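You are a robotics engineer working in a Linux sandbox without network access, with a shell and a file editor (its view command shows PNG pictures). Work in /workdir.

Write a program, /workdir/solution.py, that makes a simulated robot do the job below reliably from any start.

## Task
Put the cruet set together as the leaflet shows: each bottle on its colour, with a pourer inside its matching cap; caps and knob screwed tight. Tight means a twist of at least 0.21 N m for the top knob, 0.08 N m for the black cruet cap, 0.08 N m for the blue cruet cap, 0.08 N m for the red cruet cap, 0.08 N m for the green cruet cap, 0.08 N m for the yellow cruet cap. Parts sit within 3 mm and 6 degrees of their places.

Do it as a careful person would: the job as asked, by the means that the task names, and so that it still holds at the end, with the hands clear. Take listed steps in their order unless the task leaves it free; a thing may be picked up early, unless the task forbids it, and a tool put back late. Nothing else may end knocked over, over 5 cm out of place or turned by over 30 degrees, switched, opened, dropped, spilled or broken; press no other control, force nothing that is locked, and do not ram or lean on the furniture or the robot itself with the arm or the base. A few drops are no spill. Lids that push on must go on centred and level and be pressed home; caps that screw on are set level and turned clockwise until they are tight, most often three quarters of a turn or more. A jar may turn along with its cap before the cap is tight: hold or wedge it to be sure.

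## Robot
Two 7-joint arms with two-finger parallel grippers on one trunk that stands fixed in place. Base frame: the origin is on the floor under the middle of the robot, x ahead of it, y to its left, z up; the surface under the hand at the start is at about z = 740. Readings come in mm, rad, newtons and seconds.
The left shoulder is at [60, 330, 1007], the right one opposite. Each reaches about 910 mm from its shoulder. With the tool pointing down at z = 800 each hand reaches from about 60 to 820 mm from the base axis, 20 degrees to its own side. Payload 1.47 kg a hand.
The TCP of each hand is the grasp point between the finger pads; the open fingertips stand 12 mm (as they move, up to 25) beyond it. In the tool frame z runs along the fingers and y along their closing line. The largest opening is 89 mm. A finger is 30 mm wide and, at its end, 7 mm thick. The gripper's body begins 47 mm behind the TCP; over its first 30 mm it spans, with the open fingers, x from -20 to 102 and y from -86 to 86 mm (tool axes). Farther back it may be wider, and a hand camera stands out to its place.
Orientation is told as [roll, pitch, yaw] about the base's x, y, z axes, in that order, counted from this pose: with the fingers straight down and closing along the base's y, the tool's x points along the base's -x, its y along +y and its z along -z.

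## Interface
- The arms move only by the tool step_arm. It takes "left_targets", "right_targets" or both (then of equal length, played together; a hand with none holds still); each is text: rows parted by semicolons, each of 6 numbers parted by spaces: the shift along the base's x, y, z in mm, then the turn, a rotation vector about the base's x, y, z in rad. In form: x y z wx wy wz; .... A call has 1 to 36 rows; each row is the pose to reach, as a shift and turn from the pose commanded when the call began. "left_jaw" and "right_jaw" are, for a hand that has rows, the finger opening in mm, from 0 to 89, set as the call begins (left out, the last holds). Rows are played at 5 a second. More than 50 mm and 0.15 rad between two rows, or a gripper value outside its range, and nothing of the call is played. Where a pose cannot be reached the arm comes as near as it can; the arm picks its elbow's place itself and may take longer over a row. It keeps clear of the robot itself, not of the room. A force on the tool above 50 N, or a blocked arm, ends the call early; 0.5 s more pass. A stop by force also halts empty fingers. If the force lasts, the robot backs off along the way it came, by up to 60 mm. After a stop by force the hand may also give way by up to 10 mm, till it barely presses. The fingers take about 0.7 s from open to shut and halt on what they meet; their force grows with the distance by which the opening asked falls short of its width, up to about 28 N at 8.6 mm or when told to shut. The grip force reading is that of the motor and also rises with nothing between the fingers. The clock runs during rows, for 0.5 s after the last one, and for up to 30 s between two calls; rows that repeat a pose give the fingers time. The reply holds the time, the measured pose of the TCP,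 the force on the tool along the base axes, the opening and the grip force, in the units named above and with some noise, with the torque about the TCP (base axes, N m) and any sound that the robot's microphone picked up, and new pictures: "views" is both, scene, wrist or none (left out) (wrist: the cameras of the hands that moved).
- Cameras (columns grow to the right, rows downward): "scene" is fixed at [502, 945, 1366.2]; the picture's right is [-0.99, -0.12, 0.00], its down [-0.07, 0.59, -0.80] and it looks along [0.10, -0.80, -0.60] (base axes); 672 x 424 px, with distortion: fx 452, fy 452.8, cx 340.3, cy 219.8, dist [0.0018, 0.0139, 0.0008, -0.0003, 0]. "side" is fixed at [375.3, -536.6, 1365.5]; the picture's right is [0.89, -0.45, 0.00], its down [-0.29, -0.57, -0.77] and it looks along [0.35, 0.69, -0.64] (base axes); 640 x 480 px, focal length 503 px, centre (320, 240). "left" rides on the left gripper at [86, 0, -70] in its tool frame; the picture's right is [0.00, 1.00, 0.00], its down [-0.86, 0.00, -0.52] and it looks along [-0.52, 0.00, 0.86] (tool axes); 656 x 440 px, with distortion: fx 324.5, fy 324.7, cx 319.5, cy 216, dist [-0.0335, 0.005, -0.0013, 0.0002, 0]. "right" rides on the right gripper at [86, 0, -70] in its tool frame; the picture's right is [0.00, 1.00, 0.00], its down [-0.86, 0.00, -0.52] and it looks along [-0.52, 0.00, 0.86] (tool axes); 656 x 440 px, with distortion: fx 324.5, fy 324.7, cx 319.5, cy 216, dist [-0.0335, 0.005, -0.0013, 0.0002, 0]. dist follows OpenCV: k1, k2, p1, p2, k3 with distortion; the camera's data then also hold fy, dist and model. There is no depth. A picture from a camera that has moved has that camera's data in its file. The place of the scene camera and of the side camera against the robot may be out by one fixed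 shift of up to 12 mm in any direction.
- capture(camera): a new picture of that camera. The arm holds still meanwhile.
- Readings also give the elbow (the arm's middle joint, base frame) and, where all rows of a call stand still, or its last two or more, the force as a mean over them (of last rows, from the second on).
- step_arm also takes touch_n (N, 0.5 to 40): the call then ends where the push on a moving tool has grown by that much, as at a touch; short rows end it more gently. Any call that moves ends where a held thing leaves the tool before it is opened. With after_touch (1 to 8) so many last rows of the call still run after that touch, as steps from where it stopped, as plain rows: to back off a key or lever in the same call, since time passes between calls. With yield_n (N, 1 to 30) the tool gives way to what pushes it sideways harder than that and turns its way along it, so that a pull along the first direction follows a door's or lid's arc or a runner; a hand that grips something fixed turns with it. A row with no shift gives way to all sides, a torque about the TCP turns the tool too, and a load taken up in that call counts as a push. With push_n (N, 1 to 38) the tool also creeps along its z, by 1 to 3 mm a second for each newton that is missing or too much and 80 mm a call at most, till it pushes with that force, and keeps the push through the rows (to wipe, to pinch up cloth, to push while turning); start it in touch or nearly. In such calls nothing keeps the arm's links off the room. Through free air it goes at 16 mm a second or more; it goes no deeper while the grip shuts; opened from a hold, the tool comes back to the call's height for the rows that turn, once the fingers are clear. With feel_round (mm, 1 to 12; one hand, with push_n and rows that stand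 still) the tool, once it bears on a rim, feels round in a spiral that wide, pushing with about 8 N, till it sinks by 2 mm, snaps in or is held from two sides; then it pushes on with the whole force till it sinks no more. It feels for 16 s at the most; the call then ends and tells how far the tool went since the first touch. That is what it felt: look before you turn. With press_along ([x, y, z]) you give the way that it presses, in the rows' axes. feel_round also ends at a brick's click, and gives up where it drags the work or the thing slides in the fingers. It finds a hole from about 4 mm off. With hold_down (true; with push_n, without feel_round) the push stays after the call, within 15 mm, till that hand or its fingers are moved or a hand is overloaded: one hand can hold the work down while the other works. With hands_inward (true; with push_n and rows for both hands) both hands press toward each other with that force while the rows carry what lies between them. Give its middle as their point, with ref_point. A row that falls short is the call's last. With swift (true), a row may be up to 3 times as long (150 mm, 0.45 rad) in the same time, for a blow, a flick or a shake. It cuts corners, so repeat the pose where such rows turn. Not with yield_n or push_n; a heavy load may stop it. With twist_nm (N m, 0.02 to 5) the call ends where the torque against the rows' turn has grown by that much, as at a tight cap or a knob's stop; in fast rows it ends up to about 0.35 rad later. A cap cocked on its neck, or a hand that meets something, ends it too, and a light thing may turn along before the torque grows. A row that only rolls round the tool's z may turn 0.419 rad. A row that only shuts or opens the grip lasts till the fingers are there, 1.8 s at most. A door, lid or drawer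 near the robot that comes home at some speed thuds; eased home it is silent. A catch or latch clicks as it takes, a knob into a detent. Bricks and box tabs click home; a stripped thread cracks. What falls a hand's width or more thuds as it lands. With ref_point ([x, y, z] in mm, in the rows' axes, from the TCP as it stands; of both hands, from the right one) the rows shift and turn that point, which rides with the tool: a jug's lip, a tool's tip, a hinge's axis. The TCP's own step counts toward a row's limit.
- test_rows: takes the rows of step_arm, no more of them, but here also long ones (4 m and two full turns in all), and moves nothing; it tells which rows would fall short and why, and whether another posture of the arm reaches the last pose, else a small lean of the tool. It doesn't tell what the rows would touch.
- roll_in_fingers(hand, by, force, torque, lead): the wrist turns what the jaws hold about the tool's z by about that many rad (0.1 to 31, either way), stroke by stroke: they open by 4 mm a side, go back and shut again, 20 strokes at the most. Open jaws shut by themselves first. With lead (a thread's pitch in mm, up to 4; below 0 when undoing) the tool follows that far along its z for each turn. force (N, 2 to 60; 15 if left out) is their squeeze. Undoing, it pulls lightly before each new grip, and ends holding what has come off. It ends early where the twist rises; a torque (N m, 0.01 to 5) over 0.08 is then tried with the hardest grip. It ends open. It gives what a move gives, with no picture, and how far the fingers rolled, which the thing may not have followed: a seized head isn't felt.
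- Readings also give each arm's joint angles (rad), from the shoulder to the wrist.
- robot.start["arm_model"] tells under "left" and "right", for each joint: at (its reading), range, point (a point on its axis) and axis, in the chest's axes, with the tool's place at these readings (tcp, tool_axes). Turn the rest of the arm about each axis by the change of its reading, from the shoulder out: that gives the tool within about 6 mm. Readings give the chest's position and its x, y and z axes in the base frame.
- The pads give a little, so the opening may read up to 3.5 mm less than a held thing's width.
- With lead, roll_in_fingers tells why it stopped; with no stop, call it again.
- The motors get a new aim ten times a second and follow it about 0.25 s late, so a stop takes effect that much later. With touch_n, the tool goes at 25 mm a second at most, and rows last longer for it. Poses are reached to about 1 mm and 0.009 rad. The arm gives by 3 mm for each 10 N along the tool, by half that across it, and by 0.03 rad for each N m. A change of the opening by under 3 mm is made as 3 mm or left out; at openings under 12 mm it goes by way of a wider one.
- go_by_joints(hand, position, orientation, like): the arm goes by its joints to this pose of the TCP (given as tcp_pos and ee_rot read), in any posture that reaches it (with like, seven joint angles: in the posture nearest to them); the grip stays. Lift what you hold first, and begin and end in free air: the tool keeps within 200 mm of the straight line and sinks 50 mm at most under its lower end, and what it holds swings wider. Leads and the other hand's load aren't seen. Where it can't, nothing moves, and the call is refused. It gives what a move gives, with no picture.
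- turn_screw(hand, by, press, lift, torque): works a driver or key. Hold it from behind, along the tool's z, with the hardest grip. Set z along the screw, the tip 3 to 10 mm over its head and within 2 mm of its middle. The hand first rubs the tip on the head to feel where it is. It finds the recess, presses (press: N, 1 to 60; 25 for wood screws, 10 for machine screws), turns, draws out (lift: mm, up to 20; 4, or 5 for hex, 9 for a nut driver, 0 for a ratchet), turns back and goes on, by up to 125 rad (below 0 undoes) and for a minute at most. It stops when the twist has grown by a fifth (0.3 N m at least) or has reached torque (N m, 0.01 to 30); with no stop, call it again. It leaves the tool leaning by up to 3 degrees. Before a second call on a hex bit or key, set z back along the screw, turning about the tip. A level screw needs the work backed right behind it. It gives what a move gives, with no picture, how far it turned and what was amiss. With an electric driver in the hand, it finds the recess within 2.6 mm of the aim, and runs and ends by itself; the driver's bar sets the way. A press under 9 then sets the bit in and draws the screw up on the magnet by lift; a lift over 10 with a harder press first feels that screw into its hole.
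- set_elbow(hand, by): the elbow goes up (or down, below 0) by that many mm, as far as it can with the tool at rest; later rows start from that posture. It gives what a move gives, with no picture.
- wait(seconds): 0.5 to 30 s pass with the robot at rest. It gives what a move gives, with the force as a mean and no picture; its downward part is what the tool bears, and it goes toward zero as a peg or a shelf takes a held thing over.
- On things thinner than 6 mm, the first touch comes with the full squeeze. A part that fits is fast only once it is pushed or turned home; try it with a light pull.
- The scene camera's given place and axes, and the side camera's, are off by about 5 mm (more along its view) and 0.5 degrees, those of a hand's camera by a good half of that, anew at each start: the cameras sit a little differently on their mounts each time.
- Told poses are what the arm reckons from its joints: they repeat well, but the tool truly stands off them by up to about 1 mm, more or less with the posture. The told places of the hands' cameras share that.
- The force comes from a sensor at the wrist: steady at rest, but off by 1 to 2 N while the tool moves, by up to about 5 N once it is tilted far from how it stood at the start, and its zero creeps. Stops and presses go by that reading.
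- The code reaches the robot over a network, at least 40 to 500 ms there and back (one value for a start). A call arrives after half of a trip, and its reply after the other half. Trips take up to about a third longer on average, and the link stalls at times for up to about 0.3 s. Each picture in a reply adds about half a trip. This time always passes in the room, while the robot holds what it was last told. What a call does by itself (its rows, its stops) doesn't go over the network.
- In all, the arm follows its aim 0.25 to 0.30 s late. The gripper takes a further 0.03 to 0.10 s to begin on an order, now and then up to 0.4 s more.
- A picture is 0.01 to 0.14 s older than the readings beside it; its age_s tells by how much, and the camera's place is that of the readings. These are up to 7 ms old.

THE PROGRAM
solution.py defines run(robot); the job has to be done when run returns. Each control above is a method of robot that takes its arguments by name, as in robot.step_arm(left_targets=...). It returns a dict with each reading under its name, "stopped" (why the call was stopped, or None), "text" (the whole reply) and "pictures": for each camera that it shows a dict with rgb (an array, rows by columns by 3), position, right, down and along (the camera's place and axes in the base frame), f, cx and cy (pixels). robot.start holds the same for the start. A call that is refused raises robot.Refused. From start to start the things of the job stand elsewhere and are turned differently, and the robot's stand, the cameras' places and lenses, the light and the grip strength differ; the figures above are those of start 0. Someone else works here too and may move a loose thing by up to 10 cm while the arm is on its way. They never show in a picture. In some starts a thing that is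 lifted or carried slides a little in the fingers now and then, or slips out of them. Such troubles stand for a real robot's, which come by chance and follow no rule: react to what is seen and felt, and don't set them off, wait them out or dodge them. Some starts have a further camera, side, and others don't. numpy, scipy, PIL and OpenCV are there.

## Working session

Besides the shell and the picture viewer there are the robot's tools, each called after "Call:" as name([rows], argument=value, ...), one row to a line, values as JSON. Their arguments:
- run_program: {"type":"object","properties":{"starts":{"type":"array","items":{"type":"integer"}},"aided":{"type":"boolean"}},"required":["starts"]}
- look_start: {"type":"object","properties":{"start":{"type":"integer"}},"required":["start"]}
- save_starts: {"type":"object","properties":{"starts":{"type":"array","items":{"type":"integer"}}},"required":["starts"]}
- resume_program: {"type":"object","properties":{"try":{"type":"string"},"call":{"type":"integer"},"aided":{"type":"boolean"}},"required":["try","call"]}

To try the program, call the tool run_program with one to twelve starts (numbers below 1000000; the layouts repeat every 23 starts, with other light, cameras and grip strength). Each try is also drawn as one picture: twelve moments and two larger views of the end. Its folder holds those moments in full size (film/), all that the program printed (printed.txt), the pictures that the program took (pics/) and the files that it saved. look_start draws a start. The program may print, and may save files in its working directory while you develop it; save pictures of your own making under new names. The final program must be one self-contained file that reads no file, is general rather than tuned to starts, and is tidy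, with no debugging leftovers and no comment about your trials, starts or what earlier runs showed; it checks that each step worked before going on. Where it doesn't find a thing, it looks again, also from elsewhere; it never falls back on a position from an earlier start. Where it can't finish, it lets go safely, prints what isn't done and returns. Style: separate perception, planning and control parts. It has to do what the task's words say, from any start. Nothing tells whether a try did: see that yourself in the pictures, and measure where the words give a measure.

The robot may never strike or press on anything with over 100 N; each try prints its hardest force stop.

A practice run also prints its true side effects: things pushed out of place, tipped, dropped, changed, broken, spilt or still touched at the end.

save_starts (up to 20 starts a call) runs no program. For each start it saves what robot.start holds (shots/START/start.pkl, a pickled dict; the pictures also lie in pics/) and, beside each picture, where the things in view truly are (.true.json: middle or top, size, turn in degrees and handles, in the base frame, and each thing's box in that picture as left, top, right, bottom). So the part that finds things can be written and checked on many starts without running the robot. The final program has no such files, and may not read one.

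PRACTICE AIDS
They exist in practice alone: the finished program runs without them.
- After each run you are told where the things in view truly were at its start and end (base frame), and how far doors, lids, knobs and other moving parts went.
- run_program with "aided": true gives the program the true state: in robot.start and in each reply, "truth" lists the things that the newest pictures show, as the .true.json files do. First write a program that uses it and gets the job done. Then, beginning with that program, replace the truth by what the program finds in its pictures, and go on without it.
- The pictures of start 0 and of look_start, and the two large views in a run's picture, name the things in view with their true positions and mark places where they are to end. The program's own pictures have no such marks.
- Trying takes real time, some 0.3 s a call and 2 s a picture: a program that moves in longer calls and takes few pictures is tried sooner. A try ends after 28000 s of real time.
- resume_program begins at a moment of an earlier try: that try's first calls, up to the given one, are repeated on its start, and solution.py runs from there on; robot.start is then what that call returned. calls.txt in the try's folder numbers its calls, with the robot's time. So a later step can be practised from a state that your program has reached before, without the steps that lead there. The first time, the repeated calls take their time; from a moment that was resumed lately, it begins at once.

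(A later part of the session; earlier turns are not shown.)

```bash
cd /workdir && cat src/30_finding.py
```

```text
# --------------------------------------------------------------------------------------------
# Perception: finding things anywhere on the table
# --------------------------------------------------------------------------------------------

SLIDE = (4, 4, 0, 0, 0, 0)  # freedoms for refine()
SLIDE_AND_TURN = (4, 4, 0, 0, 0, 0.1)
LOOSE = (4, 4, 0.5, 0.02, 0.02, 0.2)


class Chart:
    """A level grid on which several views are laid over each other."""

    def __init__(self, views, pitch, area=((320, 900), (-400, 760))):
        self.views, self.pitch = views, pitch
        self.grid = np.dstack(np.meshgrid(*(np.arange(a, b, pitch) for a, b in area), indexing="ij"))

    def blend(self, z, layer):
        """The mean, over the views, of layer(view, its picture laid flat at this height)."""
        points = np.insert(self.grid, 2, z, axis=2)
        total, count = 0, 0.3
        for view in self.views:
            pixels = view.project(points).astype(np.float32)
            seen = cv2.remap(view.clear, pixels, None, cv2.INTER_LINEAR)[..., None]
            flat = cv2.remap(view.image, pixels, None, cv2.INTER_LINEAR, borderMode=cv2.BORDER_REPLICATE)
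            total, count = total + seen * np.atleast_3d(layer(view, flat)), count + seen
        return np.squeeze(total / count)

    def painted(self, z, name):
        return self.blend(z, lambda view, flat: paint(flat, name))

    def polar(self, reach):
        line = self.pitch * np.arange(-int(reach / self.pitch) - 2, int(reach / self.pitch) + 3)
        return np.hypot(line[:, None], line), np.arctan2(line[:, None], line)

    def mean_round(self, values, inner, outer):
        """The mean of the values over a ring round each cell."""
        off, _ = self.polar(outer)
        ring = (off >= inner) & (off <= outer)
        return cv2.filter2D(values, -1, ring / ring.sum(), borderType=cv2.BORDER_CONSTANT)

    def circles(self, z, *radii):
        """How well each cell fits as the middle of level circles at this height."""
        grain = self.blend(z, lambda view, flat: grain_of(flat, view.noise))
        off, angle = self.polar(max(radii))
        ring = sum(ramp(abs(off - radius), self.pitch, 0) for radius in radii)
        return sum(cv2.filter2D(grain[..., i], -1, wave(2 * angle) * ring / ring.sum(), borderType=cv2.BORDER_CONSTANT)
                   for i, wave in enumerate((np.cos, np.sin)))

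    def peaks(self, values, least, count, spacing=14):
        """The places of the highest local maxima."""
        found = (values > least) & (values >= ndimage.maximum_filter(values, 2 * int(spacing / self.pitch) + 1))
        return self.grid[found][np.argsort(-values[found])[:count]]


def best(parts, count=1):
    return sorted(parts, key=lambda part: -part.score)[:count]


def find_mats(views):
    """The two mats, left one first."""
    chart = Chart(views, 4.0)
    like = chart.painted(MAT, "mat") - 0.4
    mats = []
    for shape in (RIGHT_MAT, LEFT_MAT):
        side = chart.grid[..., 1] > mats[0].origin[1] + 250 if mats else abs(chart.grid[..., 1] + 50) < 210
        fit = cv2.blur(like, tuple(np.rint(2 * shape.half[1::-1] / chart.pitch).astype(int)), borderType=cv2.BORDER_CONSTANT)
        for place in chart.peaks(fit * side, 0.05, 1):
            guesses = [Part(shape, at_height(place, TABLE), tilted(h, 0)) for h in np.arange(-12, 12.1, 1.0) * DEG]
            mats.append(refine(best(search(guesses, views, 20, 2))[0], views, SLIDE_AND_TURN))
    return mats[::-1]


def fittings_of(mats):
    return [Part(shape, mat.to_base(np.array([x, y, mat.shape.height])))
            for mat in mats for shape, x, y in FITTINGS[mat.shape]]


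def find_leaflet(views, mats):
    """The leaflet leans behind the gap between the mats."""
    foot = np.mean([mat.origin for mat in mats], 0) + [178, 25, 5]
    guesses = []
    for heading, aside in product(np.arange(-5, 5.1, 0.5) * DEG, (-60, -20, 20, 60)):
        axes = tilted(heading, -LEAFLET.lean)
        guesses.append(Part(LEAFLET, foot + [0, aside, 0] + axes @ [LEAFLET.half[0], 0, -LEAFLET.height], axes))
    return refine(best(search(guesses, views, 30, 2))[0], views, SLIDE_AND_TURN)


def supports(place, reach, mats):
    """The heights on which something within reach of a place may rest."""
    inside = max((-(abs(mat.to_own(at_height(place, 0)))[:2] - mat.shape.half[:2]).max() for mat in mats), default=-np.inf)
    return [MAT] * int(inside > -reach) + [TABLE] * int(inside < reach)


def paint_share(points, name, views, others=()):
    """The share of these points that shows in a paint."""
    colours = [view.colours(points[view.sees(points, others)]) for view in views]
    return paint(np.vstack([*colours, np.zeros((2, 3))]).astype(np.float32), name).mean()


def slot_colour_fit(stand, views):
    """How well the colours round the stand's slots agree with its heading."""
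    ring = 25 * level(headings(360, 12)) + 22 * UP
    return np.mean([paint_share(stand.to_base(slot + ring), colour, views) for slot, colour in zip(SLOTS, COLOURS)])


def find_stand(views, shape=STAND):
    """The stand, bare or as the shape that it has with parts on it."""
    chart = Chart(views, 1.5)
    wood = chart.painted(TABLE + 15, "wood")
    disc = chart.mean_round(wood, 0, 92) - chart.mean_round(wood, 98, 115)
    places = chart.peaks(np.maximum(disc, 0) * chart.circles(TABLE + 14.3, 92), 0.01, 3)
    found = [best(search([Part(shape, at_height(place, TABLE), tilted(h, 0)) for h in headings(72, 2)], views, 4, 1))[0]
             for place in places]
    for stand in best(found):
        stand = refine(stand, views, SLIDE_AND_TURN)
        return max((stand.moved(turn=UP * k * SLOT_ANGLE) for k in range(5)), key=lambda s: slot_colour_fit(s, views))
    return None


def band_share(bottle, colour, views, others=()):
    """The share of a bottle's band that shows in a colour."""
    outward = level(headings(360, 15)) @ bottle.axes.T
    colours = [np.zeros((3, 3))]
    for view in views:
        ray = view.eye - bottle.middle
        facing = outward[outward @ ray > 21 + 0.25 * norm(ray)]
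        points = np.vstack([bottle.along(z) + 21 * facing for z in (49, 57, 64)])
        colours.append(view.colours(points[view.sees(points, screens_for(view, bottle.middle, 25, others))]))
    return paint(np.vstack(colours).astype(np.float32), colour).mean()


def paint_fit(part, name, views):
    """The shares of a part's silhouette and of its surroundings that show in a paint."""
    sums = np.zeros((2, 2))
    for view in views:
        inside = view.covered([part])
        for i, region in enumerate((inside, grown(inside, 7) - grown(inside, 2))):
            colours = view.image[region * view.clear > 0]
            sums[i] += (paint(colours, name).sum(), len(colours)) if len(colours) else (0, 0)
    return sums[:, 0] / (sums[:, 1] + 100)


def mouth_fit(cap, views):
    """Above zero if the cap's open end shows dark inside its rim and its closed end does not."""
    outward = level(headings(360, 15)) @ cap.axes.T
    total, weight = 0.0, 0.2
    for view, (end, sign) in product(views, ((cap.origin, 1), (cap.top, -1))):
        facing = sign * cap.axis @ (end - view.eye) / norm(end - view.eye) - 0.15
        if facing > 0 and view.sees(end + 13 * outward).mean() > 0.7:
            inside, rim = (np.median(view.colours(end + radius * outward).mean(1)) + 0.03 for radius in (8, 13.5))
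            total, weight = total + facing * sign * np.clip(np.log(rim / inside) - 0.12, -0.15, 0.15), weight + facing
    return total / weight


def paint_of(shape, colour):
    return colour or {KNOB: "black", SHORT_SLEEVE: "wood", LONG_SLEEVE: "wood"}.get(shape)


def likeness(part, views, others=()):
    """How well edges and paint together bear out a part."""
    fit = 1.0
    if part.shape is BOTTLE:
        fit = min(1.0, 2 * band_share(part, part.colour, views, others))
    elif part.shape is POURER:
        fit = 1 - paint_fit(part, "mat", views)[0]
    elif paint_of(*part.kind):
        fill, spill = paint_fit(part, paint_of(*part.kind), views)
        fit = (fill - spill) * (0.9 + 1.5 * mouth_fit(part, views) if part.shape is CAP else 1)
    in_sight = ramp(max((view.sees(part.skin()).mean() for view in views), default=0), 0.3, 0.75)
    return edge_score(part, views, others) * np.sqrt(max(fit, 0)) * in_sight * (0.85 if part.tilt > 150 * DEG else 1)


def fits_near(kind, place, reach, views, others, mats):
    """The best few poses of a part that rests near a place."""
    shape, colour = kind
    views = [view for view in views if view.sees(at_height(place, MAT + 10) + 20 * level(headings(360, 90))).any()]
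    found = []
    for tilt, support in product(shape.rests, supports(place, reach + 8, mats)):
        turns = headings(360, min(20, 500 / shape.height)) if np.sin(tilt) > 0.1 else [0.0]
        found += best(search([resting(shape, place, support, h, tilt, colour) for h in turns], views, reach, 1.5, others), 2)
    return [refine(part, views, LOOSE, others, (3, 2, 2)) for part in best(found, 4)]


def speckle(view, flat):
    """How far each cell stands out from the usual colour round it, as steel does."""
    colours = np.clip(160 * cv2.blur(flat, (2, 2)), 0, 255).astype(np.uint8)
    excess = (colours - cv2.medianBlur(colours, 25).astype(np.float32)) / 160
    grey, blue = excess.mean(2), cv2.blur(excess[..., 2] - excess[..., 0], (3, 3))
    return np.minimum(np.maximum(grey, -0.4 * grey) + np.maximum(blue, 0), 0.25) * (1 - paint(flat, "mat"))


def work_area(mats):
    """The part of the table that is searched for parts."""
    left, right = (mat.origin for mat in mats)
    return (max(300, right[0] - 340), right[0] + 290), (right[1] - 305, left[1] + 330)


def overlap(a, b):
    depth = -min(a.shape.distance(a.to_own(b.skin())).min(), b.shape.distance(b.to_own(a.middle)))
    return depth > 4 or norm(a.middle - b.middle) < 12


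class Finder:
    """Finds loose parts in a set of views, the big ones first; known is what else stands there."""

    def __init__(self, views, known, mats, area):
        self.views, self.known, self.mats, self.area = views, list(known), mats, area
        self.rest = views

    def find(self, wanted):
        """wanted lists the kinds of the parts, each as often as it occurs."""
        wanted, found = list(wanted), []
        for stage, shapes, least in ((self.guards, {GUARD}, 0.3), (self.upright_bottles, {BOTTLE}, 0.35),
                                     (self.painted_parts, {BOTTLE, CAP, KNOB, SHORT_SLEEVE, LONG_SLEEVE}, 0.28),
                                     (self.pourers, {POURER}, 0.15)):
            kinds = [kind for kind in dict.fromkeys(wanted) if kind[0] in shapes]
            if not kinds:
                continue
            self.rest = [view.without(self.known, self.mats) for view in self.views]
            judges = (self.views, self.known) if shapes == {BOTTLE} else (self.rest, ())
            candidates = [replace(part, score=likeness(part, *judges)) for part in stage(kinds)]
            DEBUG(candidates)
            for part in best(candidates, None):
                if part.score > least and part.kind in wanted and not any(overlap(part, other) for other in self.known):
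                    wanted.remove(part.kind)
                    found.append(part)
                    self.known.append(part)
        return found

    def guards(self, kinds):
        chart, found = Chart(self.rest, 1.5, self.area), []
        rings = np.maximum(chart.circles(MAT + 3, 23.5, 26.5), chart.circles(TABLE + 4, 23.5, 26.5))
        for place in chart.peaks(chart.mean_round(np.maximum(rings, 0) ** 3, 55, 61), 0, 3):
            guesses = [resting(GUARD, place, z, h) for z in supports(place, 60, self.mats) for h in headings(72, 2)]
            found += best(search(guesses, self.rest, 6, 1.5))
        return [refine(guard, self.rest, (4, 4, 3, 0.05, 0.05, 0.1), (), (5, 4, 3, 2, 2)) for guard in best(found)]

    def upright_bottles(self, kinds):
        chart = Chart(self.views, 1.5, self.area)
        found = [refine(resting(BOTTLE, place, support), self.views, LOOSE, self.known, (3, 2, 2)) for support in (TABLE, MAT)
                 for place in chart.peaks(chart.circles(support + BOTTLE.height, 7.8, 11), 0.15, 8)]
        return [replace(bottle, colour=colour) for bottle in found for _, colour in kinds]

    def painted_parts(self, kinds):
        chart, found = Chart(self.rest, 2.0, self.area), []
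        for name in dict.fromkeys(paint_of(*kind) for kind in kinds):
            height, size = (4, 10) if name == "wood" else (11, 16)
            blobs = chart.painted(MAT + height, name)
            places = chart.peaks(chart.mean_round(blobs, 0, size) - chart.mean_round(blobs, 36, 42), 0.2, 4)
            for place, kind in product(places, [kind for kind in kinds if paint_of(*kind) == name]):
                found += fits_near(kind, place, 22 if kind[0] is LONG_SLEEVE else 12, self.views, self.known, self.mats)
        return found

    def pourers(self, kinds):
        chart = Chart(self.rest, 1.5, self.area)
        specks = np.maximum(chart.blend(MAT + 3, speckle), chart.blend(MAT + 13, speckle))
        places = chart.peaks(chart.mean_round(specks, 0, 11) - chart.mean_round(specks, 22, 28), 0.005, 20)
        return [part for place in places for part in fits_near(kinds[0], place, 12, self.views, self.known, self.mats)]
```

```bash
cd /workdir && cat src/40_planning.py
```

```text
# --------------------------------------------------------------------------------------------
# Planning: reach, clearance and routes
# --------------------------------------------------------------------------------------------

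def box_points(boxes, spacing):
    """Points all over the faces of boxes."""
    found = []
    for box in boxes:
        bounds = box.reshape(3, 2)
        grid = np.array(list(product(*(np.linspace(a, b, int(np.ceil((b - a) / spacing)) + 1) for a, b in bounds))))
        found.append(grid[((grid == bounds[:, 0]) | (grid == bounds[:, 1])).any(1)])
    return np.vstack(found)


@lru_cache(maxsize=None)
def hand_points(opening):
    """Points on the fingers, closely spaced, and on the rest of the hand (tool axes)."""
    boxes = finger_boxes(opening)
    slim = boxes[:, 4] > fingertip(opening) - 50
    return box_points(boxes[slim], 4), box_points([*boxes[~slim], *HAND_BOXES], 14)


class Relief:
    """The height of whatever stands on the table, on a grid of 1 mm."""
    CORNER, SIZE = np.array([200, -450]), np.array([780, 1250])

    def __init__(self, things):
        heights = np.full(self.SIZE, TABLE, np.float32)
        hulls = [thing.to_base(hull) for thing in things for hull in thing.shape.hulls]
        for hull in sorted(hulls, key=lambda points: points[:, 2].max()):
            cells = np.rint(hull[:, :2] - self.CORNER).astype(np.int32)
            cv2.fillConvexPoly(heights, cv2.convexHull(cells[:, ::-1].copy()), float(hull[:, 2].max()))
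        self.widened = {0: heights}

    def under(self, points, margin=0):
        """The greatest height within a margin of each point."""
        if margin not in self.widened:
            known = max(m for m in self.widened if m < margin)
            heights = self.widened[known]
            for m in range(known, margin):
                heights = cv2.dilate(heights, cv2.getStructuringElement((cv2.MORPH_CROSS, cv2.MORPH_RECT)[m % 2], (3, 3)))
            self.widened[margin] = heights
        cells = np.clip(np.rint(points[..., :2] - self.CORNER).astype(int), 0, self.SIZE - 1)
        return self.widened[margin][cells[..., 0], cells[..., 1]]

    def depth(self, points, margin=0):
        """How far the points have to rise to keep that margin from everything."""
        return (self.under(points, margin) - points[:, 2]).max()


class Reach:
    """The geometry of one arm. A pose's coordinates are its place, its heading and its lean as a rotation vector."""
    STRETCH, FOLDED = 638, 215  # shoulder to wrist
    TWIST = 2.5  # of the heading from straight outward
    WRIST = box_points(np.array([(-120, 45, -50, 50, -50, 0)], float), 25)

    def __init__(self, side):
        self.side = side
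        self.shoulder = np.array([60.0, 330.0 if side == "left" else -330.0, 1007.0])

    def outward(self, place):
        return heading_of(place[:2] - self.shoulder[:2])

    def coordinates(self, pose):
        pointing, outward = pose.axes[:, 2], self.outward(pose.origin)
        lean = np.array([pointing[1], -pointing[0], 0]) / np.sinc(np.arccos(min(1.0, -pointing[2])) / np.pi)
        heading = heading_of(turned(-lean) @ pose.axes[:, 0])
        return np.array([*pose.origin, outward + wrap(heading - outward), *lean[:2]])

    @staticmethod
    def pose_at(coordinates):
        return Pose(coordinates[:3], turned([*coordinates[4:], 0]) @ hand_axes(coordinates[3]))

    def wrist(self, pose):
        outward = self.outward(pose.origin)
        offset = turned([*self.coordinates(pose)[4:], 0]) @ (247 * UP - 76 * level(outward))
        return Pose(pose.origin + offset, tilted(outward, 0))

    def twist(self, pose):
        return self.coordinates(pose)[3] - self.outward(pose.origin)

    def allows(self, pose):
        span = self.wrist(pose).origin - self.shoulder
        return abs(self.twist(pose)) < self.TWIST and self.FOLDED < norm(span) < self.STRETCH

    def bulk(self, pose, opening):
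        """Points on the fingers, and on the rest of the hand and the wrist."""
        fingers, rest = (pose.to_base(points) for points in hand_points(round(opening)))
        return fingers, np.vstack([rest, self.wrist(pose).to_base(self.WRIST)])

    def clearance(self, pose, opening, relief):
        """The room that the hand has to all sides if it comes straight down to a pose; -1 if it has none."""
        fingers, rest = self.bulk(pose, opening)
        room = -1
        for margin in (0, 1, 2, 3, 5, 8):
            if relief.depth(fingers, margin) > -1 or relief.depth(rest, margin + 6) > -4:
                break
            room = margin
        return room

    def above(self, pose, opening, load, relief):
        """The pose, raised till hand and load are well clear of everything."""
        points = np.vstack([*self.bulk(pose, opening), *([load.at(pose).skin()] if load else [])])
        return pose.raised(max(0, relief.depth(points, 14) + 12, MAT + 38 - points[:, 2].min()))

    def route(self, start, goal, opening, load, relief):
        """Poses that lead from above a start to above a goal, no higher than they have to."""
        a, b = self.coordinates(start), self.coordinates(goal)
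        way = np.linspace(a, b, 2 + int(max(apart(a, b) / 12, norm(b[3:] - a[3:]) / 0.12)))
        least = np.array([self.above(self.pose_at(c), opening, load, relief).origin[2] for c in way])
        least = ndimage.maximum_filter1d(least, 3)
        way[:, 2] = np.minimum(np.maximum.accumulate(least), np.maximum.accumulate(least[::-1])[::-1])
        return [self.pose_at(c) for c in way] + [self.above(goal, opening, load, relief)]

    def viewpoint(self, place, axes, opening, load, relief, distance=90):
        """A pose with these axes from which the camera sees a place close by, or None if it is out of reach."""
        pose = self.above(Pose(place - axes @ [40, 0, distance], axes), opening, load, relief)
        return pose if self.allows(pose) else None


# --------------------------------------------------------------------------------------------
# Planning: grasps, and moves that bring a part upright and within the left hand's reach
# --------------------------------------------------------------------------------------------

LEANS = (-38 * DEG, 58.1 * DEG)  # the camera is on the lower side below zero


@dataclass(eq=False)
class Grasp:
    """A hand's pose on a part; it also stands for the load while the hand holds it."""
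    side: str
    part: Part
    pose: Pose
    width: float
    opening: float
    merit: float = 0.0

    def at(self, pose):
        """The part when the hand has a pose."""
        return self.part.carried(self.pose, pose)

    def pose_for(self, origin, axes):
        """The pose with these tool axes that puts the part's foot at a point."""
        return Pose(origin - self.at(Pose(np.zeros(3), axes)).origin, axes)


def stands(part):
    return part.tilt < 15 * DEG


def grip_pose(part, station, width, axes, depth=8.0, aside=0.0):
    """The pose that has a point of the part's axis so deep between the pads and so far off their middle."""
    return Pose(part.along(station) - axes @ [aside, 0, fingertip(width) - depth], axes)


def grip_options(part, straight):
    """Tool axes, height on the part's axis, width, depth and offset on the pads of all ways to take a part."""
    if straight:
        settle = turned(np.cross(UP, part.axis)) if part.shape is GUARD else np.eye(3)
        return [(settle @ hand_axes(h), *STANDING_GRIP[part.shape], 8, 0) for h in headings(360, 7.5)]
    if abs(part.axis[2]) > 0.9:
        grip = (STANDING_GRIP if stands(part) else LYING_GRIP)[part.shape]
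        leans = (0, 15, 28, 40) if stands(part) else (-35, 0, 15, 30, 45, 55)
        return [(hand_axes(h, lean * DEG), *grip, depth, aside) for h, lean, depth, aside
                in product(headings(360, 15), leans, (8, 4), (0,) if stands(part) else (-9, 0, 9))]
    across = [turned(roll * DEG * part.axis) @ hand_axes(part.heading + flip, lean * DEG)
              for flip, lean, roll in product((0, np.pi), (-35, -25, -15, 0, 15, 30, 45, 55), (0, -12, 12, -24, 24))
              if roll == 0 or lean in (-15, 0, 15, 30)]
    options = [(axes, *LYING_GRIP[part.shape], depth, aside) for axes, depth, aside in product(across, (9, 6, 4), (0, -5, 5, -9, 9))]
    if part.shape.height < 75:
        options += [(hand_axes(part.heading + flip, lean * DEG), part.shape.height / 2, part.shape.height, depth, 0)
                    for flip, lean, depth in product((-np.pi / 2, np.pi / 2), (0, 15, 30), (3, 0, -3))]
    return options


def grasps(reach, part, relief, straight=False):
    """The grasps of a part that an arm can come down to, the best first; straight ones are along the part's axis."""
    found = []
    for axes, station, width, depth, aside in grip_options(part, straight):
        pose = grip_pose(part, station, width, axes, depth, aside)
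        shut = pose.to_base(hand_points(round(width + 1.5))[0])
        if relief.depth(shut) > -1 or not (reach.allows(pose) and reach.allows(pose.raised(120))):
            continue
        if width != part.shape.height and part.shape.distance(part.to_own(shut)).min() < 0:
            continue
        rooms = {gap: reach.clearance(pose, width + 2 * gap, relief) for gap in (6, 4, 2.5)}
        gap = max(rooms, key=lambda g: min(g, rooms[g] + 0.5))
        merit = (min(gap, rooms[gap] + 0.5, 3.5) + 0.1 * (gap + rooms[gap]) + 0.3 * depth - 0.1 * abs(aside)
                 - np.arccos(min(1.0, -axes[2, 2])) - 3 * abs(axes[2, 1]) - 0.2 * abs(reach.twist(pose)))
        if rooms[gap] >= 0:
            found.append(Grasp(reach.side, part, pose, width, width + 2 * gap, merit))
    return sorted(found, key=lambda grasp: -grasp.merit)


def free_spots(relief, mats, count=8):
    """Flat free places that suit both arms, the roomiest first."""
    grid = np.array(list(product(np.arange(-260, 0, 15) + mats[1].origin[0], range(-200, 301, 15))))
    heights = relief.under(grid)
    flat = abs(relief.under(grid[:, None] + 30 * level(headings(360, 45))[:, :2]) - heights[:, None]).max(1) < 1
    room = sum(relief.under(grid, margin) < heights + 11 for margin in (30, 45, 60, 80, 100))
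    stretch = sum(np.maximum(abs(norm(grid - Reach(side).shoulder[:2], axis=1) - 500) - 30, 0) for side in ("left", "right"))
    spots = []
    for i in np.argsort(stretch / 40 - room + 0.5 * (heights > TABLE) + abs(grid[:, 0] - mats[1].origin[0] + 225) / 200):
        if flat[i] and room[i] and all(apart(grid[i], spot) > 40 for spot in spots) and len(spots) < count:
            spots.append(at_height(grid[i], heights[i]))
    return spots


def work_left(part):
    """A measure of the handling that a part still needs at a free spot: it is best stood up with its top toward the arm."""
    if stands(part):
        return 10 * part.tilt
    away = abs(wrap(heading_of(-part.axis) - Reach("left").outward(part.origin), np.pi if part.shape in SLEEVES else 2 * np.pi))
    return 10 + 10 * part.tilt + 2 * away


def set_down_leans(grasp):
    """The leans of the hand at which its load can be let go of."""
    x, y, z = grasp.part.axis @ grasp.pose.axes
    if abs(y) > 0.7:
        return [0.0]
    rests = [*grasp.part.shape.rests, *([np.pi] if grasp.part.shape in SLEEVES else [])]
    leans = [wrap(np.arctan2(x, -z) - sign * tilt) for tilt in rests for sign in ((1, -1) if np.sin(tilt) > 0.1 else (1,))]
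    return [np.clip(lean, *LEANS) for lean in leans if LEANS[0] - 3 * DEG < lean < LEANS[1] + 3 * DEG]


def set_downs(reach, grasp, spots, relief):
    """Merits and poses of the ways in which a hand can set its load down, the best first."""
    found = []
    for lean, heading in product(set_down_leans(grasp), headings(360, 20)):
        axes = hand_axes(heading, lean)
        hanging = upmost(grasp.at(Pose(np.zeros(3), axes)))
        foot = at_height(hanging.middle, hanging.skin()[:, 2].min())
        fall = max(0, foot[2] + 1.1 - (hand_points(round(grasp.width))[0] @ axes[2]).min())
        for rank, spot in enumerate(spots if fall < (2.5 if stands(hanging) else 12) else []):
            pose = Pose(spot - foot + fall * UP, axes)
            if not reach.allows(pose) or relief.depth(grasp.at(pose).skin(), 8) > 0.5:
                continue
            if reach.clearance(pose, grasp.width + 12, relief) >= 5 and reach.allows(pose.raised(120)):
                awkward = abs(reach.twist(pose)) * (0.2 + abs(lean))
                found.append((-work_left(upmost(grasp.at(pose))) - 0.3 * fall - 0.3 * rank - awkward, pose))
                break
    return sorted(found, key=lambda option: -option[0])


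def transfers(part, relief, mats):
    """Grasps, each with a pose to let go at, that bring a part nearer to standing before the left hand; the best first."""
    spots, found = free_spots(relief, mats), []
    for reach in (Reach("left"), Reach("right")):
        tried = Counter()
        for grasp in grasps(reach, part, relief):
            slant = tuple(np.rint(8 * part.axis @ grasp.pose.axes))
            tried[slant] += 1
            if tried[slant] <= (2 if stands(part) else 6):
                found += [(grasp.merit + merit, grasp, pose) for merit, pose in set_downs(reach, grasp, spots, relief)[:1]]
    return [option[1:] for option in sorted(found, key=lambda option: -option[0])]
```

```bash
cd /workdir && cat dev/lib.py; cat dev/c1.py; cat dev/e10.py
```

```text
import glob,pickle,time,sys
for _f in sorted(glob.glob('/workdir/src/*.py')): exec(compile(open(_f).read(),_f,'exec'))
np.set_printoptions(precision=2,suppress=True,linewidth=160)
ALL=[23,24,25,26,4,5,6,7,8,9,10,11]; OLD=[0,1,2,3]
def shots(s): return pickle.load(open(f'/workdir/data/s{s}.pkl','rb'))
def mkview(d,cam): return View(d,d['tcp'],d['axes'],d['width'],cam)
def truths(S):
    T={}
    for d in S:
        for t in d['truth'] or []:
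            T[(t['name'],tuple(np.round(np.array(t['centre'])/8)) if t['name']=='pourer' else 0)]=t
    out=[]
    for t in T.values():
        if not any(o['name']==t['name'] and norm(np.subtract(o['centre'],t['centre']))<4 for o in out): out.append(t)
    return out
def overlay(view,parts,centre=None,half=60,zoom=4,others=(),gamma=0.7):
    im=np.clip(view.picture['rgb']/view.camera.tint*0.7,0,1)**gamma
    im=(255*im[...,::-1]).astype(np.uint8)
    if centre is None: c=np.array([328,220.]); size=(656*zoom,440*zoom)
    else: c=view.project(np.array(centre,float)); size=(int(2*half*zoom),)*2
    M=np.array([[zoom,0,size[0]/2-zoom*c[0]],[0,zoom,size[1]/2-zoom*c[1]]])
    out=cv2.warpAffine(im,M,size,flags=cv2.INTER_CUBIC)
    for p in parts:
        pts,_=visible_edges(p,view,[o for o in others if o is not p])
        for q in view.project(pts)@M[:,:2].T+M[:,2]:
            if 0<=q[0]<size[0]-1 and 0<=q[1]<size[1]-1: out[int(q[1]+.5-(zoom>2)*.5):int(q[1]+.5-(zoom>2)*.5)+1+(zoom>2),int(q[0]+.5-(zoom>2)*.5):int(q[0]+.5-(zoom>2)*.5)+1+(zoom>2)]=(255,0,255)
    return out
def sheet(ims,cols,name='a'):
    h=max(i.shape[0] for i in ims); w=max(i.shape[1] for i in ims)
    ims=[np.pad(i,((0,h-i.shape[0]),(0,w-i.shape[1]),(0,0))) for i in ims]
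    while len(ims)%cols: ims.append(ims[0]*0)
    cv2.imwrite(f'/workdir/tmp/{name}.png',np.vstack([np.hstack(ims[i:i+cols]) for i in range(0,len(ims),cols)]))
def label(im,t): cv2.putText(im,t,(3,13),0,.45,(0,255,255),1); return im

def shape_of(t):
    n=t['name']
    for k,sh in (('stand',STAND),('guard',GUARD),('short',SHORT_SLEEVE),('long',LONG_SLEEVE),('knob',KNOB),('cap',CAP),('banded',BOTTLE),('pourer',POURER)):
        if k in n: return sh
def setup(s):
    S=shots(s); cams={}; FV=[]
    for h,i in (('left',0),('right',2)):
        cam=cams[h]=Camera()
        F=[mkview(d,cam) for d in S[i:i+2]]; find_fingers(cam,F); calibrate(F); FV+=F; cam.tint=table_tint(F[0])
    V=[mkview(d,cams[d['hand']]) for d in S if d['name']=='s']
    mats=find_mats(V); leaf=find_leaflet(V,mats); cams['fixed']=calibrate(FV,V,mats+[leaf])
    return S,cams,V
CANDS=[]
EXTRA=[]
def DEBUG(c,*a): CANDS.extend(c); a and EXTRA.append(a)
KIT=[(SHORT_SLEEVE,''),(GUARD,''),(LONG_SLEEVE,''),(KNOB,'')]+[(BOTTLE,c) for c in COLOURS]+[(POURER,'')]*5+[(CAP,c) for c in COLOURS]
def brief(p): return '%s(%d,%d,%d t%d %.2f)'%(p.name.replace(' sleeve','').replace(' bottle','B').replace(' cap','C').replace('pourer','P'),*p.middle.round(),round(p.tilt/DEG),p.score)
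def found(s):
    SH={v.name:v for v in globals().values() if isinstance(v,(Shape,Slab))}
    F=[Part(SH[n],o,a,c) for n,o,a,c in pickle.load(open(f'/workdir/data/found{s}.pkl','rb'))]
    return F+fittings_of(F[:2])
def oblique(p,V,F,want):
    W=[v for v in V if v.sees(p.skin(),[f for f in F if f is not p and f.shape is BOTTLE]).mean()>.95] or V
    return min(W,key=lambda v:abs(np.arctan2(apart(v.eye,p.middle),300)/DEG-want))
import numpy as np, pickle, time
from scipy.spatial.transform import Rotation as Rot
D=np.radians
def tool(az,tilt):
    a=np.array([np.cos(az),np.sin(az),0]); up=np.array([0,0,1.])
    z=a*np.sin(tilt)-up*np.cos(tilt); x=a*np.cos(tilt)+up*np.sin(tilt)
    return np.c_[x,np.cross(z,x),z]
class Arm:
    def __init__(s,robot,h):
        s.r=robot; s.h=h; s.sh=np.array([60,330 if h=='left' else -330,1007.])
    def read(s,l):
        h=s.h; s.l=l; s.p=np.array(l[h+'_tcp_pos'],float); s.Q=Rot.from_euler('xyz',l[h+'_ee_rot']).as_matrix()@np.diag([-1.,1,-1]); s.w=l[h+'_width']; s.q=l[h+'_joint angles']; s.F=np.array(l[h+'_force']); s.T=np.array(l[h+'_wrist_torque'])
    def home(s):
        s.read(s.r.go_by_joints(hand=s.h,position=[430,s.sh[1],980],orientation=[0,0,3.14159],like=[0,0,0,2,0,1.3,0])); s.cp,s.cQ=s.p,s.Q; s.v=np.r_[s.p,0,0]
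    def go(s,*wps,step=40,turn=0.14,jaw=None,hold=1,tag='',**kw):
        rows=[]; v=s.v
        for w in wps:
            w=np.array([a if b is None else b for a,b in zip(v,w)],float)
            n=max(1,int(np.ceil(max(np.linalg.norm((w-v)[:3])/step,np.linalg.norm((w-v)[3:])/turn))))
            rows+=[v+(w-v)*i/n for i in range(1,n+1)]; v=w
        rows+=[v]*hold
        while rows:
            a={s.h+'_targets':'; '.join(' '.join('%.4f'%x for x in np.r_[v[:3]-s.cp,Rot.from_matrix(tool(*v[3:])@s.cQ.T).as_rotvec()]) for v in rows[:36])}
            if jaw is not None: a[s.h+'_jaw']=jaw
            l=s.r.step_arm(**a,**kw); s.read(l); s.v=rows[:36][-1]; s.cp,s.cQ=s.v[:3],tool(*s.v[3:]); rows=rows[36:]
            extra=[x for x in l['text'].split('\n') if not x.startswith(('t:','left_','right_','chest'))]
            print(tag,s.h,l['t'],s.p.tolist(),l[s.h+'_ee_rot'],'F',s.F.tolist(),'T',s.T.tolist(),'w',s.w,'q',np.round(s.q,2).tolist(),extra or '')
            if l['stopped'] or 'push_n' in kw or 'out of reach' in l['text']:
                s.cp,s.cQ=s.p,s.Q; y=s.Q[:,1]; az=np.arctan2(y[0],-y[1]); rad=np.arctan2(*(s.p-s.sh)[1::-1]); az=rad+(az-rad+np.pi)%(2*np.pi)-np.pi
                s.v=np.r_[s.p,az,np.arctan2(s.Q[2,0],-s.Q[2,2])]; break
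        return l
    def rad(s,x,y): return np.arctan2(y-s.sh[1],x-s.sh[0])
    def shot(s,name):
        r=s.r.capture(camera=s.h); d=dict(r['pictures'][s.h]); d.update(name=name,hand=s.h,tcp=s.p,axes=s.Q,width=s.w,truth=r.get('truth'),q=s.q); SHOTS.append(d); return d
    def cam(s,x,y,z,tilt,az=None,**kw):
        az=s.rad(x,y) if az is None else az
        return s.go((*(np.array([x,y,z])-tool(az,tilt)@[86,0,-70]),az,tilt),**kw)
SHOTS=[]
def truth(robot,cam='scene',show=None):
    r=robot.capture(camera=cam); T={}
    for t in r['truth']:
        T.setdefault(t['name'],[]).append(t)
        if show and any(k in t['name'] for k in show): print('   TRUTH',t['name'],t['centre'],t['yaw'],t['tilt'],t['foot_top_z'])
    return T
_log=open('log.txt','w')
def print(*a): _log.write(' '.join(map(str,a))+'\n'); _log.flush()
def run(robot):
    L,R=Arm(robot,'left'),Arm(robot,'right'); L.home(); R.home()
    for a in (L,R):
        a.go((380,a.sh[1],930,0,D(25)),jaw=0); a.shot('f0'); a.go([None]*5,jaw=89,hold=3); a.shot('f89')
    R.go((330,-520,950,R.rad(330,-520),0))
    for x,y,t in ((470,600,36),(670,600,33),(670,380,33),(470,380,36),(470,160,36),(670,160,33)):
        L.cam(x,y,1055,D(t)); L.shot('s')
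    c=truth(robot)['cruet stand'][0]['centre']
    for k in (-135,-45,45,135):
        L.go((c[0],c[1],935,L.rad(*c[:2])+D(k),0),hold=2); L.shot('cal')
    L.go((330,520,950,L.rad(330,520),0))
    for x,y,t in ((470,-240,36),(690,-240,33),(690,-110,33),(470,-110,36),(470,20,36),(670,20,33)):
        R.cam(x,y,1055,D(t)); R.shot('s')
    pickle.dump(SHOTS,open('shots.pkl','wb'))
```

View /workdir/start0/pics/000_side.png

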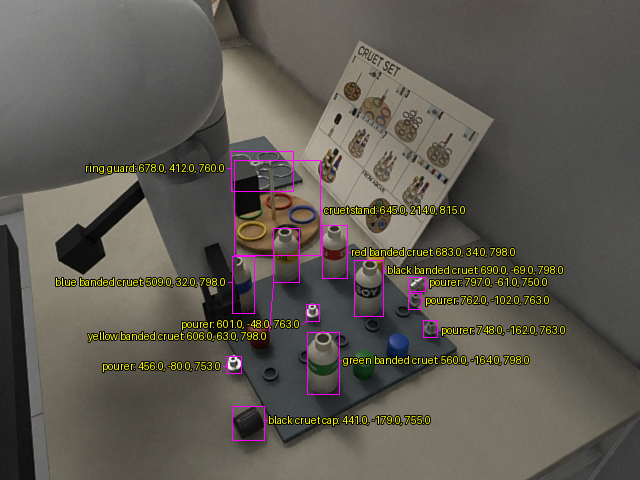

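```bash
cd /workdir && ls runs; cat runs/012_start5/calls.txt | cut -c1-200 | tail -30; ls runs/012_start5; cat dev/e7.py; cat dev/e8.py dev/e9.py; cat dev/t13.py
```

```text
002_start1
003_start0
004_start0
005_start0
006_start1
007_start0
008_start3
008_start5
009_start5
010_start5
011_start5
012_start5
013_start5
014_start0
014_start1
014_start2
014_start3
015_start10
015_start11
015_start23
015_start24
015_start25
015_start26
015_start4
015_start5
015_start6
015_start7
015_start8
015_start9
203 306.9 s capture
204 308.3 s step_arm
205 309.9 s step_arm
206 310.0 s capture
207 311.6 s step_arm
208 311.7 s capture
209 313.3 s step_arm
210 313.4 s capture
211 315.0 s step_arm
212 315.1 s capture
213 316.7 s step_arm
214 316.8 s capture
215 318.4 s step_arm
216 318.5 s capture
217 320.0 s step_arm
218 321.6 s step_arm
219 321.6 s capture
220 323.3 s step_arm
221 323.3 s capture
222 325.0 s step_arm
223 325.0 s capture
224 326.7 s step_arm
225 326.8 s capture
226 328.4 s step_arm
227 328.5 s capture
228 330.1 s step_arm
229 330.2 s capture
230 331.6 s step_arm
231 332.6 s step_arm
232 332.7 s capture
calls.txt
film
film.png
pics
printed.txt
solution.py
def run(robot):
    sh={'last':robot.wait(seconds=0.5)}; a=A(robot,'left',sh)
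    a.jaw(45); a.dz(80); spin(a,0.0-q7(a))
    T=truth(robot); S=T['cruet stand'][0]; c=np.array(S['centre'][:2])
    ang=D(S['yaw']-18+4*72); ring=c+58*np.array([np.cos(ang),np.sin(ang)])
    az=(ang+np.pi/2)%np.pi-np.pi/2
    print('ring',ring,az)
    B=T['black banded cruet'][0]
    a.go([((640,60,975),tool(0,0)),((665,5,925),None)]); pick(a,B['centre'],B['foot_top_z'][1],22,13,up=925)
    a.go([((640,40,985),None),((590,120,1030),None),((*ring,1030),tool(az,0)),((*ring,756+97-13+25+46),None)],hold=1); robot.capture(camera='left')
    l=a.dz(-50,step=2,touch_n=3,tag='ins'); truth(robot,'left',show=['stand','guard','black'])
    a.jaw(32); a.dz(100); truth(robot,'left',show=['stand','guard','black'])
    P=min(T['pourer'],key=lambda t:t['centre'][0])
    pick(a,P['centre'],P['foot_top_z'][1],11,11,up=960)
    T2=truth(robot,show=['black']); b=np.array(T2['black banded cruet'][0]['centre'][:2])
    a.go([((*b,960),tool(az,0)),((*b,853+15+25+3),None)],hold=1); robot.capture(camera='left')
    for i in range(16):
        l=a.dz(-1,step=1,hold=2,tag='pourer')
        if abs(l['left_force'][2])>12: break
    truth(robot,'left',show=['pourer','black'])
    a.jaw(22); a.dz(80); truth(robot,'left',show=['pourer','black'])
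    C=T['black cruet cap'][0]
    pick(a,C['centre'],C['foot_top_z'][1],31,14,up=980)
    a.go([((*b,980),tool(az,0)),((*b,853+19+25+22),None)],hold=1); spin(a,2.4-q7(a)); robot.capture(camera='left')
    a.dz(-40,step=1,touch_n=3,tag='cap'); truth(robot,'left',show=['black'])
    for k in range(3):
        for i in range(8):
            l=spin(a,-0.6,astep=0.2,twist_nm=0.05,push_n=5,tag='turn'); truth(robot,'left',show=['black'])
            if l['stopped']: break
        if l['stopped']: break
        a.jaw(38); spin(a,2.4-q7(a)); a.jaw(0)
def run(robot):
    sh={'last':robot.wait(seconds=0.5)}; a=A(robot,'left',sh)
    a.jaw(38); a.dz(8,hold=2)
    def fix():
        for i in range(2):
            p,Q=a.pose(); a.go([(a.cmd[0]+np.array([591.3,204,z])-p,None)],hold=2,tag='fix')
    z=886
    a.go([(None,tool(np.arctan2(a.cmd[1][1,0],a.cmd[1][0,0]),0))])
    spin(a,2.4-q7(a)); fix(); a.jaw(0); a.dz(-2,hold=2)
    for i in range(16):
        l=spin(a,-0.3,astep=0.1,dz=-0.13,twist_nm=0.05,hold=2,tag='turn'); truth(robot,'scene',show=['black'])
        if l['stopped']: break
    a.jaw(38); spin(a,2.4-q7(a)); z=884; fix(); a.jaw(0)
    for d in (-1.5,-1.5,-1.5,-1.5):
        a.dz(d,hold=3,tag='press')
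        for i in range(6):
            l=spin(a,-0.1,astep=0.05,hold=3,tag='tight'); truth(robot,'scene',show=['black'])
    a.jaw(38); a.dz(60); truth(robot,'scene',show=['black','stand'])
def run(robot):
    sh={'last':robot.wait(seconds=0.5)}; a=A(robot,'left',sh)
    spin(a,2.4-q7(a)); a.go([((591.3,203.5,885),None)],step=20,hold=2); a.jaw(0); a.dz(-5,hold=3,tag='press')
    u=np.array([606-591.3,260-203.5,0]); u/=np.linalg.norm(u)
    for d in (6,3,2,2,2,2):
        a.go([(a.cmd[0]+u*d,None)],step=1.5,hold=3,tag='lean'); truth(robot,'scene',show=['black','stand','guard'])
        for i in range(3):
            l=spin(a,-0.2,astep=0.05,hold=3,tag='tight'); truth(robot,'scene',show=['black','stand'])
    a.jaw(38); a.dz(60); truth(robot,'scene',show=['black','stand'])
exec(open('/workdir/dev/lib.py').read())
cv2.setNumThreads(1)
def lean(p): return round(np.degrees(np.arccos(min(1,-p.axes[2,2])))*np.sign(p.axes[2,0]+1e-9))
def one(s):
    F=found(s); mats=F[:2]; out='%d:'%s; t0=time.time()
    for kind in KIT:
        P=[f for f in F if f.kind==kind]
        if not P: continue
        p=min(P,key=lambda p:p.origin[0]-p.origin[1]); F.remove(p); rel=Relief(F); o=''
        for hop in range(5):
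            G=grasps(Reach('left'),p,rel,True) if stands(p) else []
            if G: o+='' if G[0].merit>5.5 else ' final%.1f'%G[0].merit; break
            T=transfers(p,rel,mats)
            if not T: o+=' NONE'+brief(p); break
            g,pose=T[0]; q=upmost(g.at(pose))
            o+=' %s%d'%(g.side[0],lean(g.pose))+('' if stands(p) and g.merit>4.5 else '>%d t%d>%d m%.1f'%(lean(pose),round(p.tilt/DEG),round(q.tilt/DEG),g.merit))
            p=resting(q.shape,q.middle,float(rel.under(q.middle)),q.heading,q.shape.rests[np.argmin(abs(q.shape.rests-q.tilt))])
        if o: out+=' |'+brief(p).split('(')[0]+o
    return out+' (%ds)'%(time.time()-t0)
from multiprocessing import Pool
with Pool(2) as p:
    for r in p.imap(one,[int(a) for a in sys.argv[1:]] or ALL): print(r)
```

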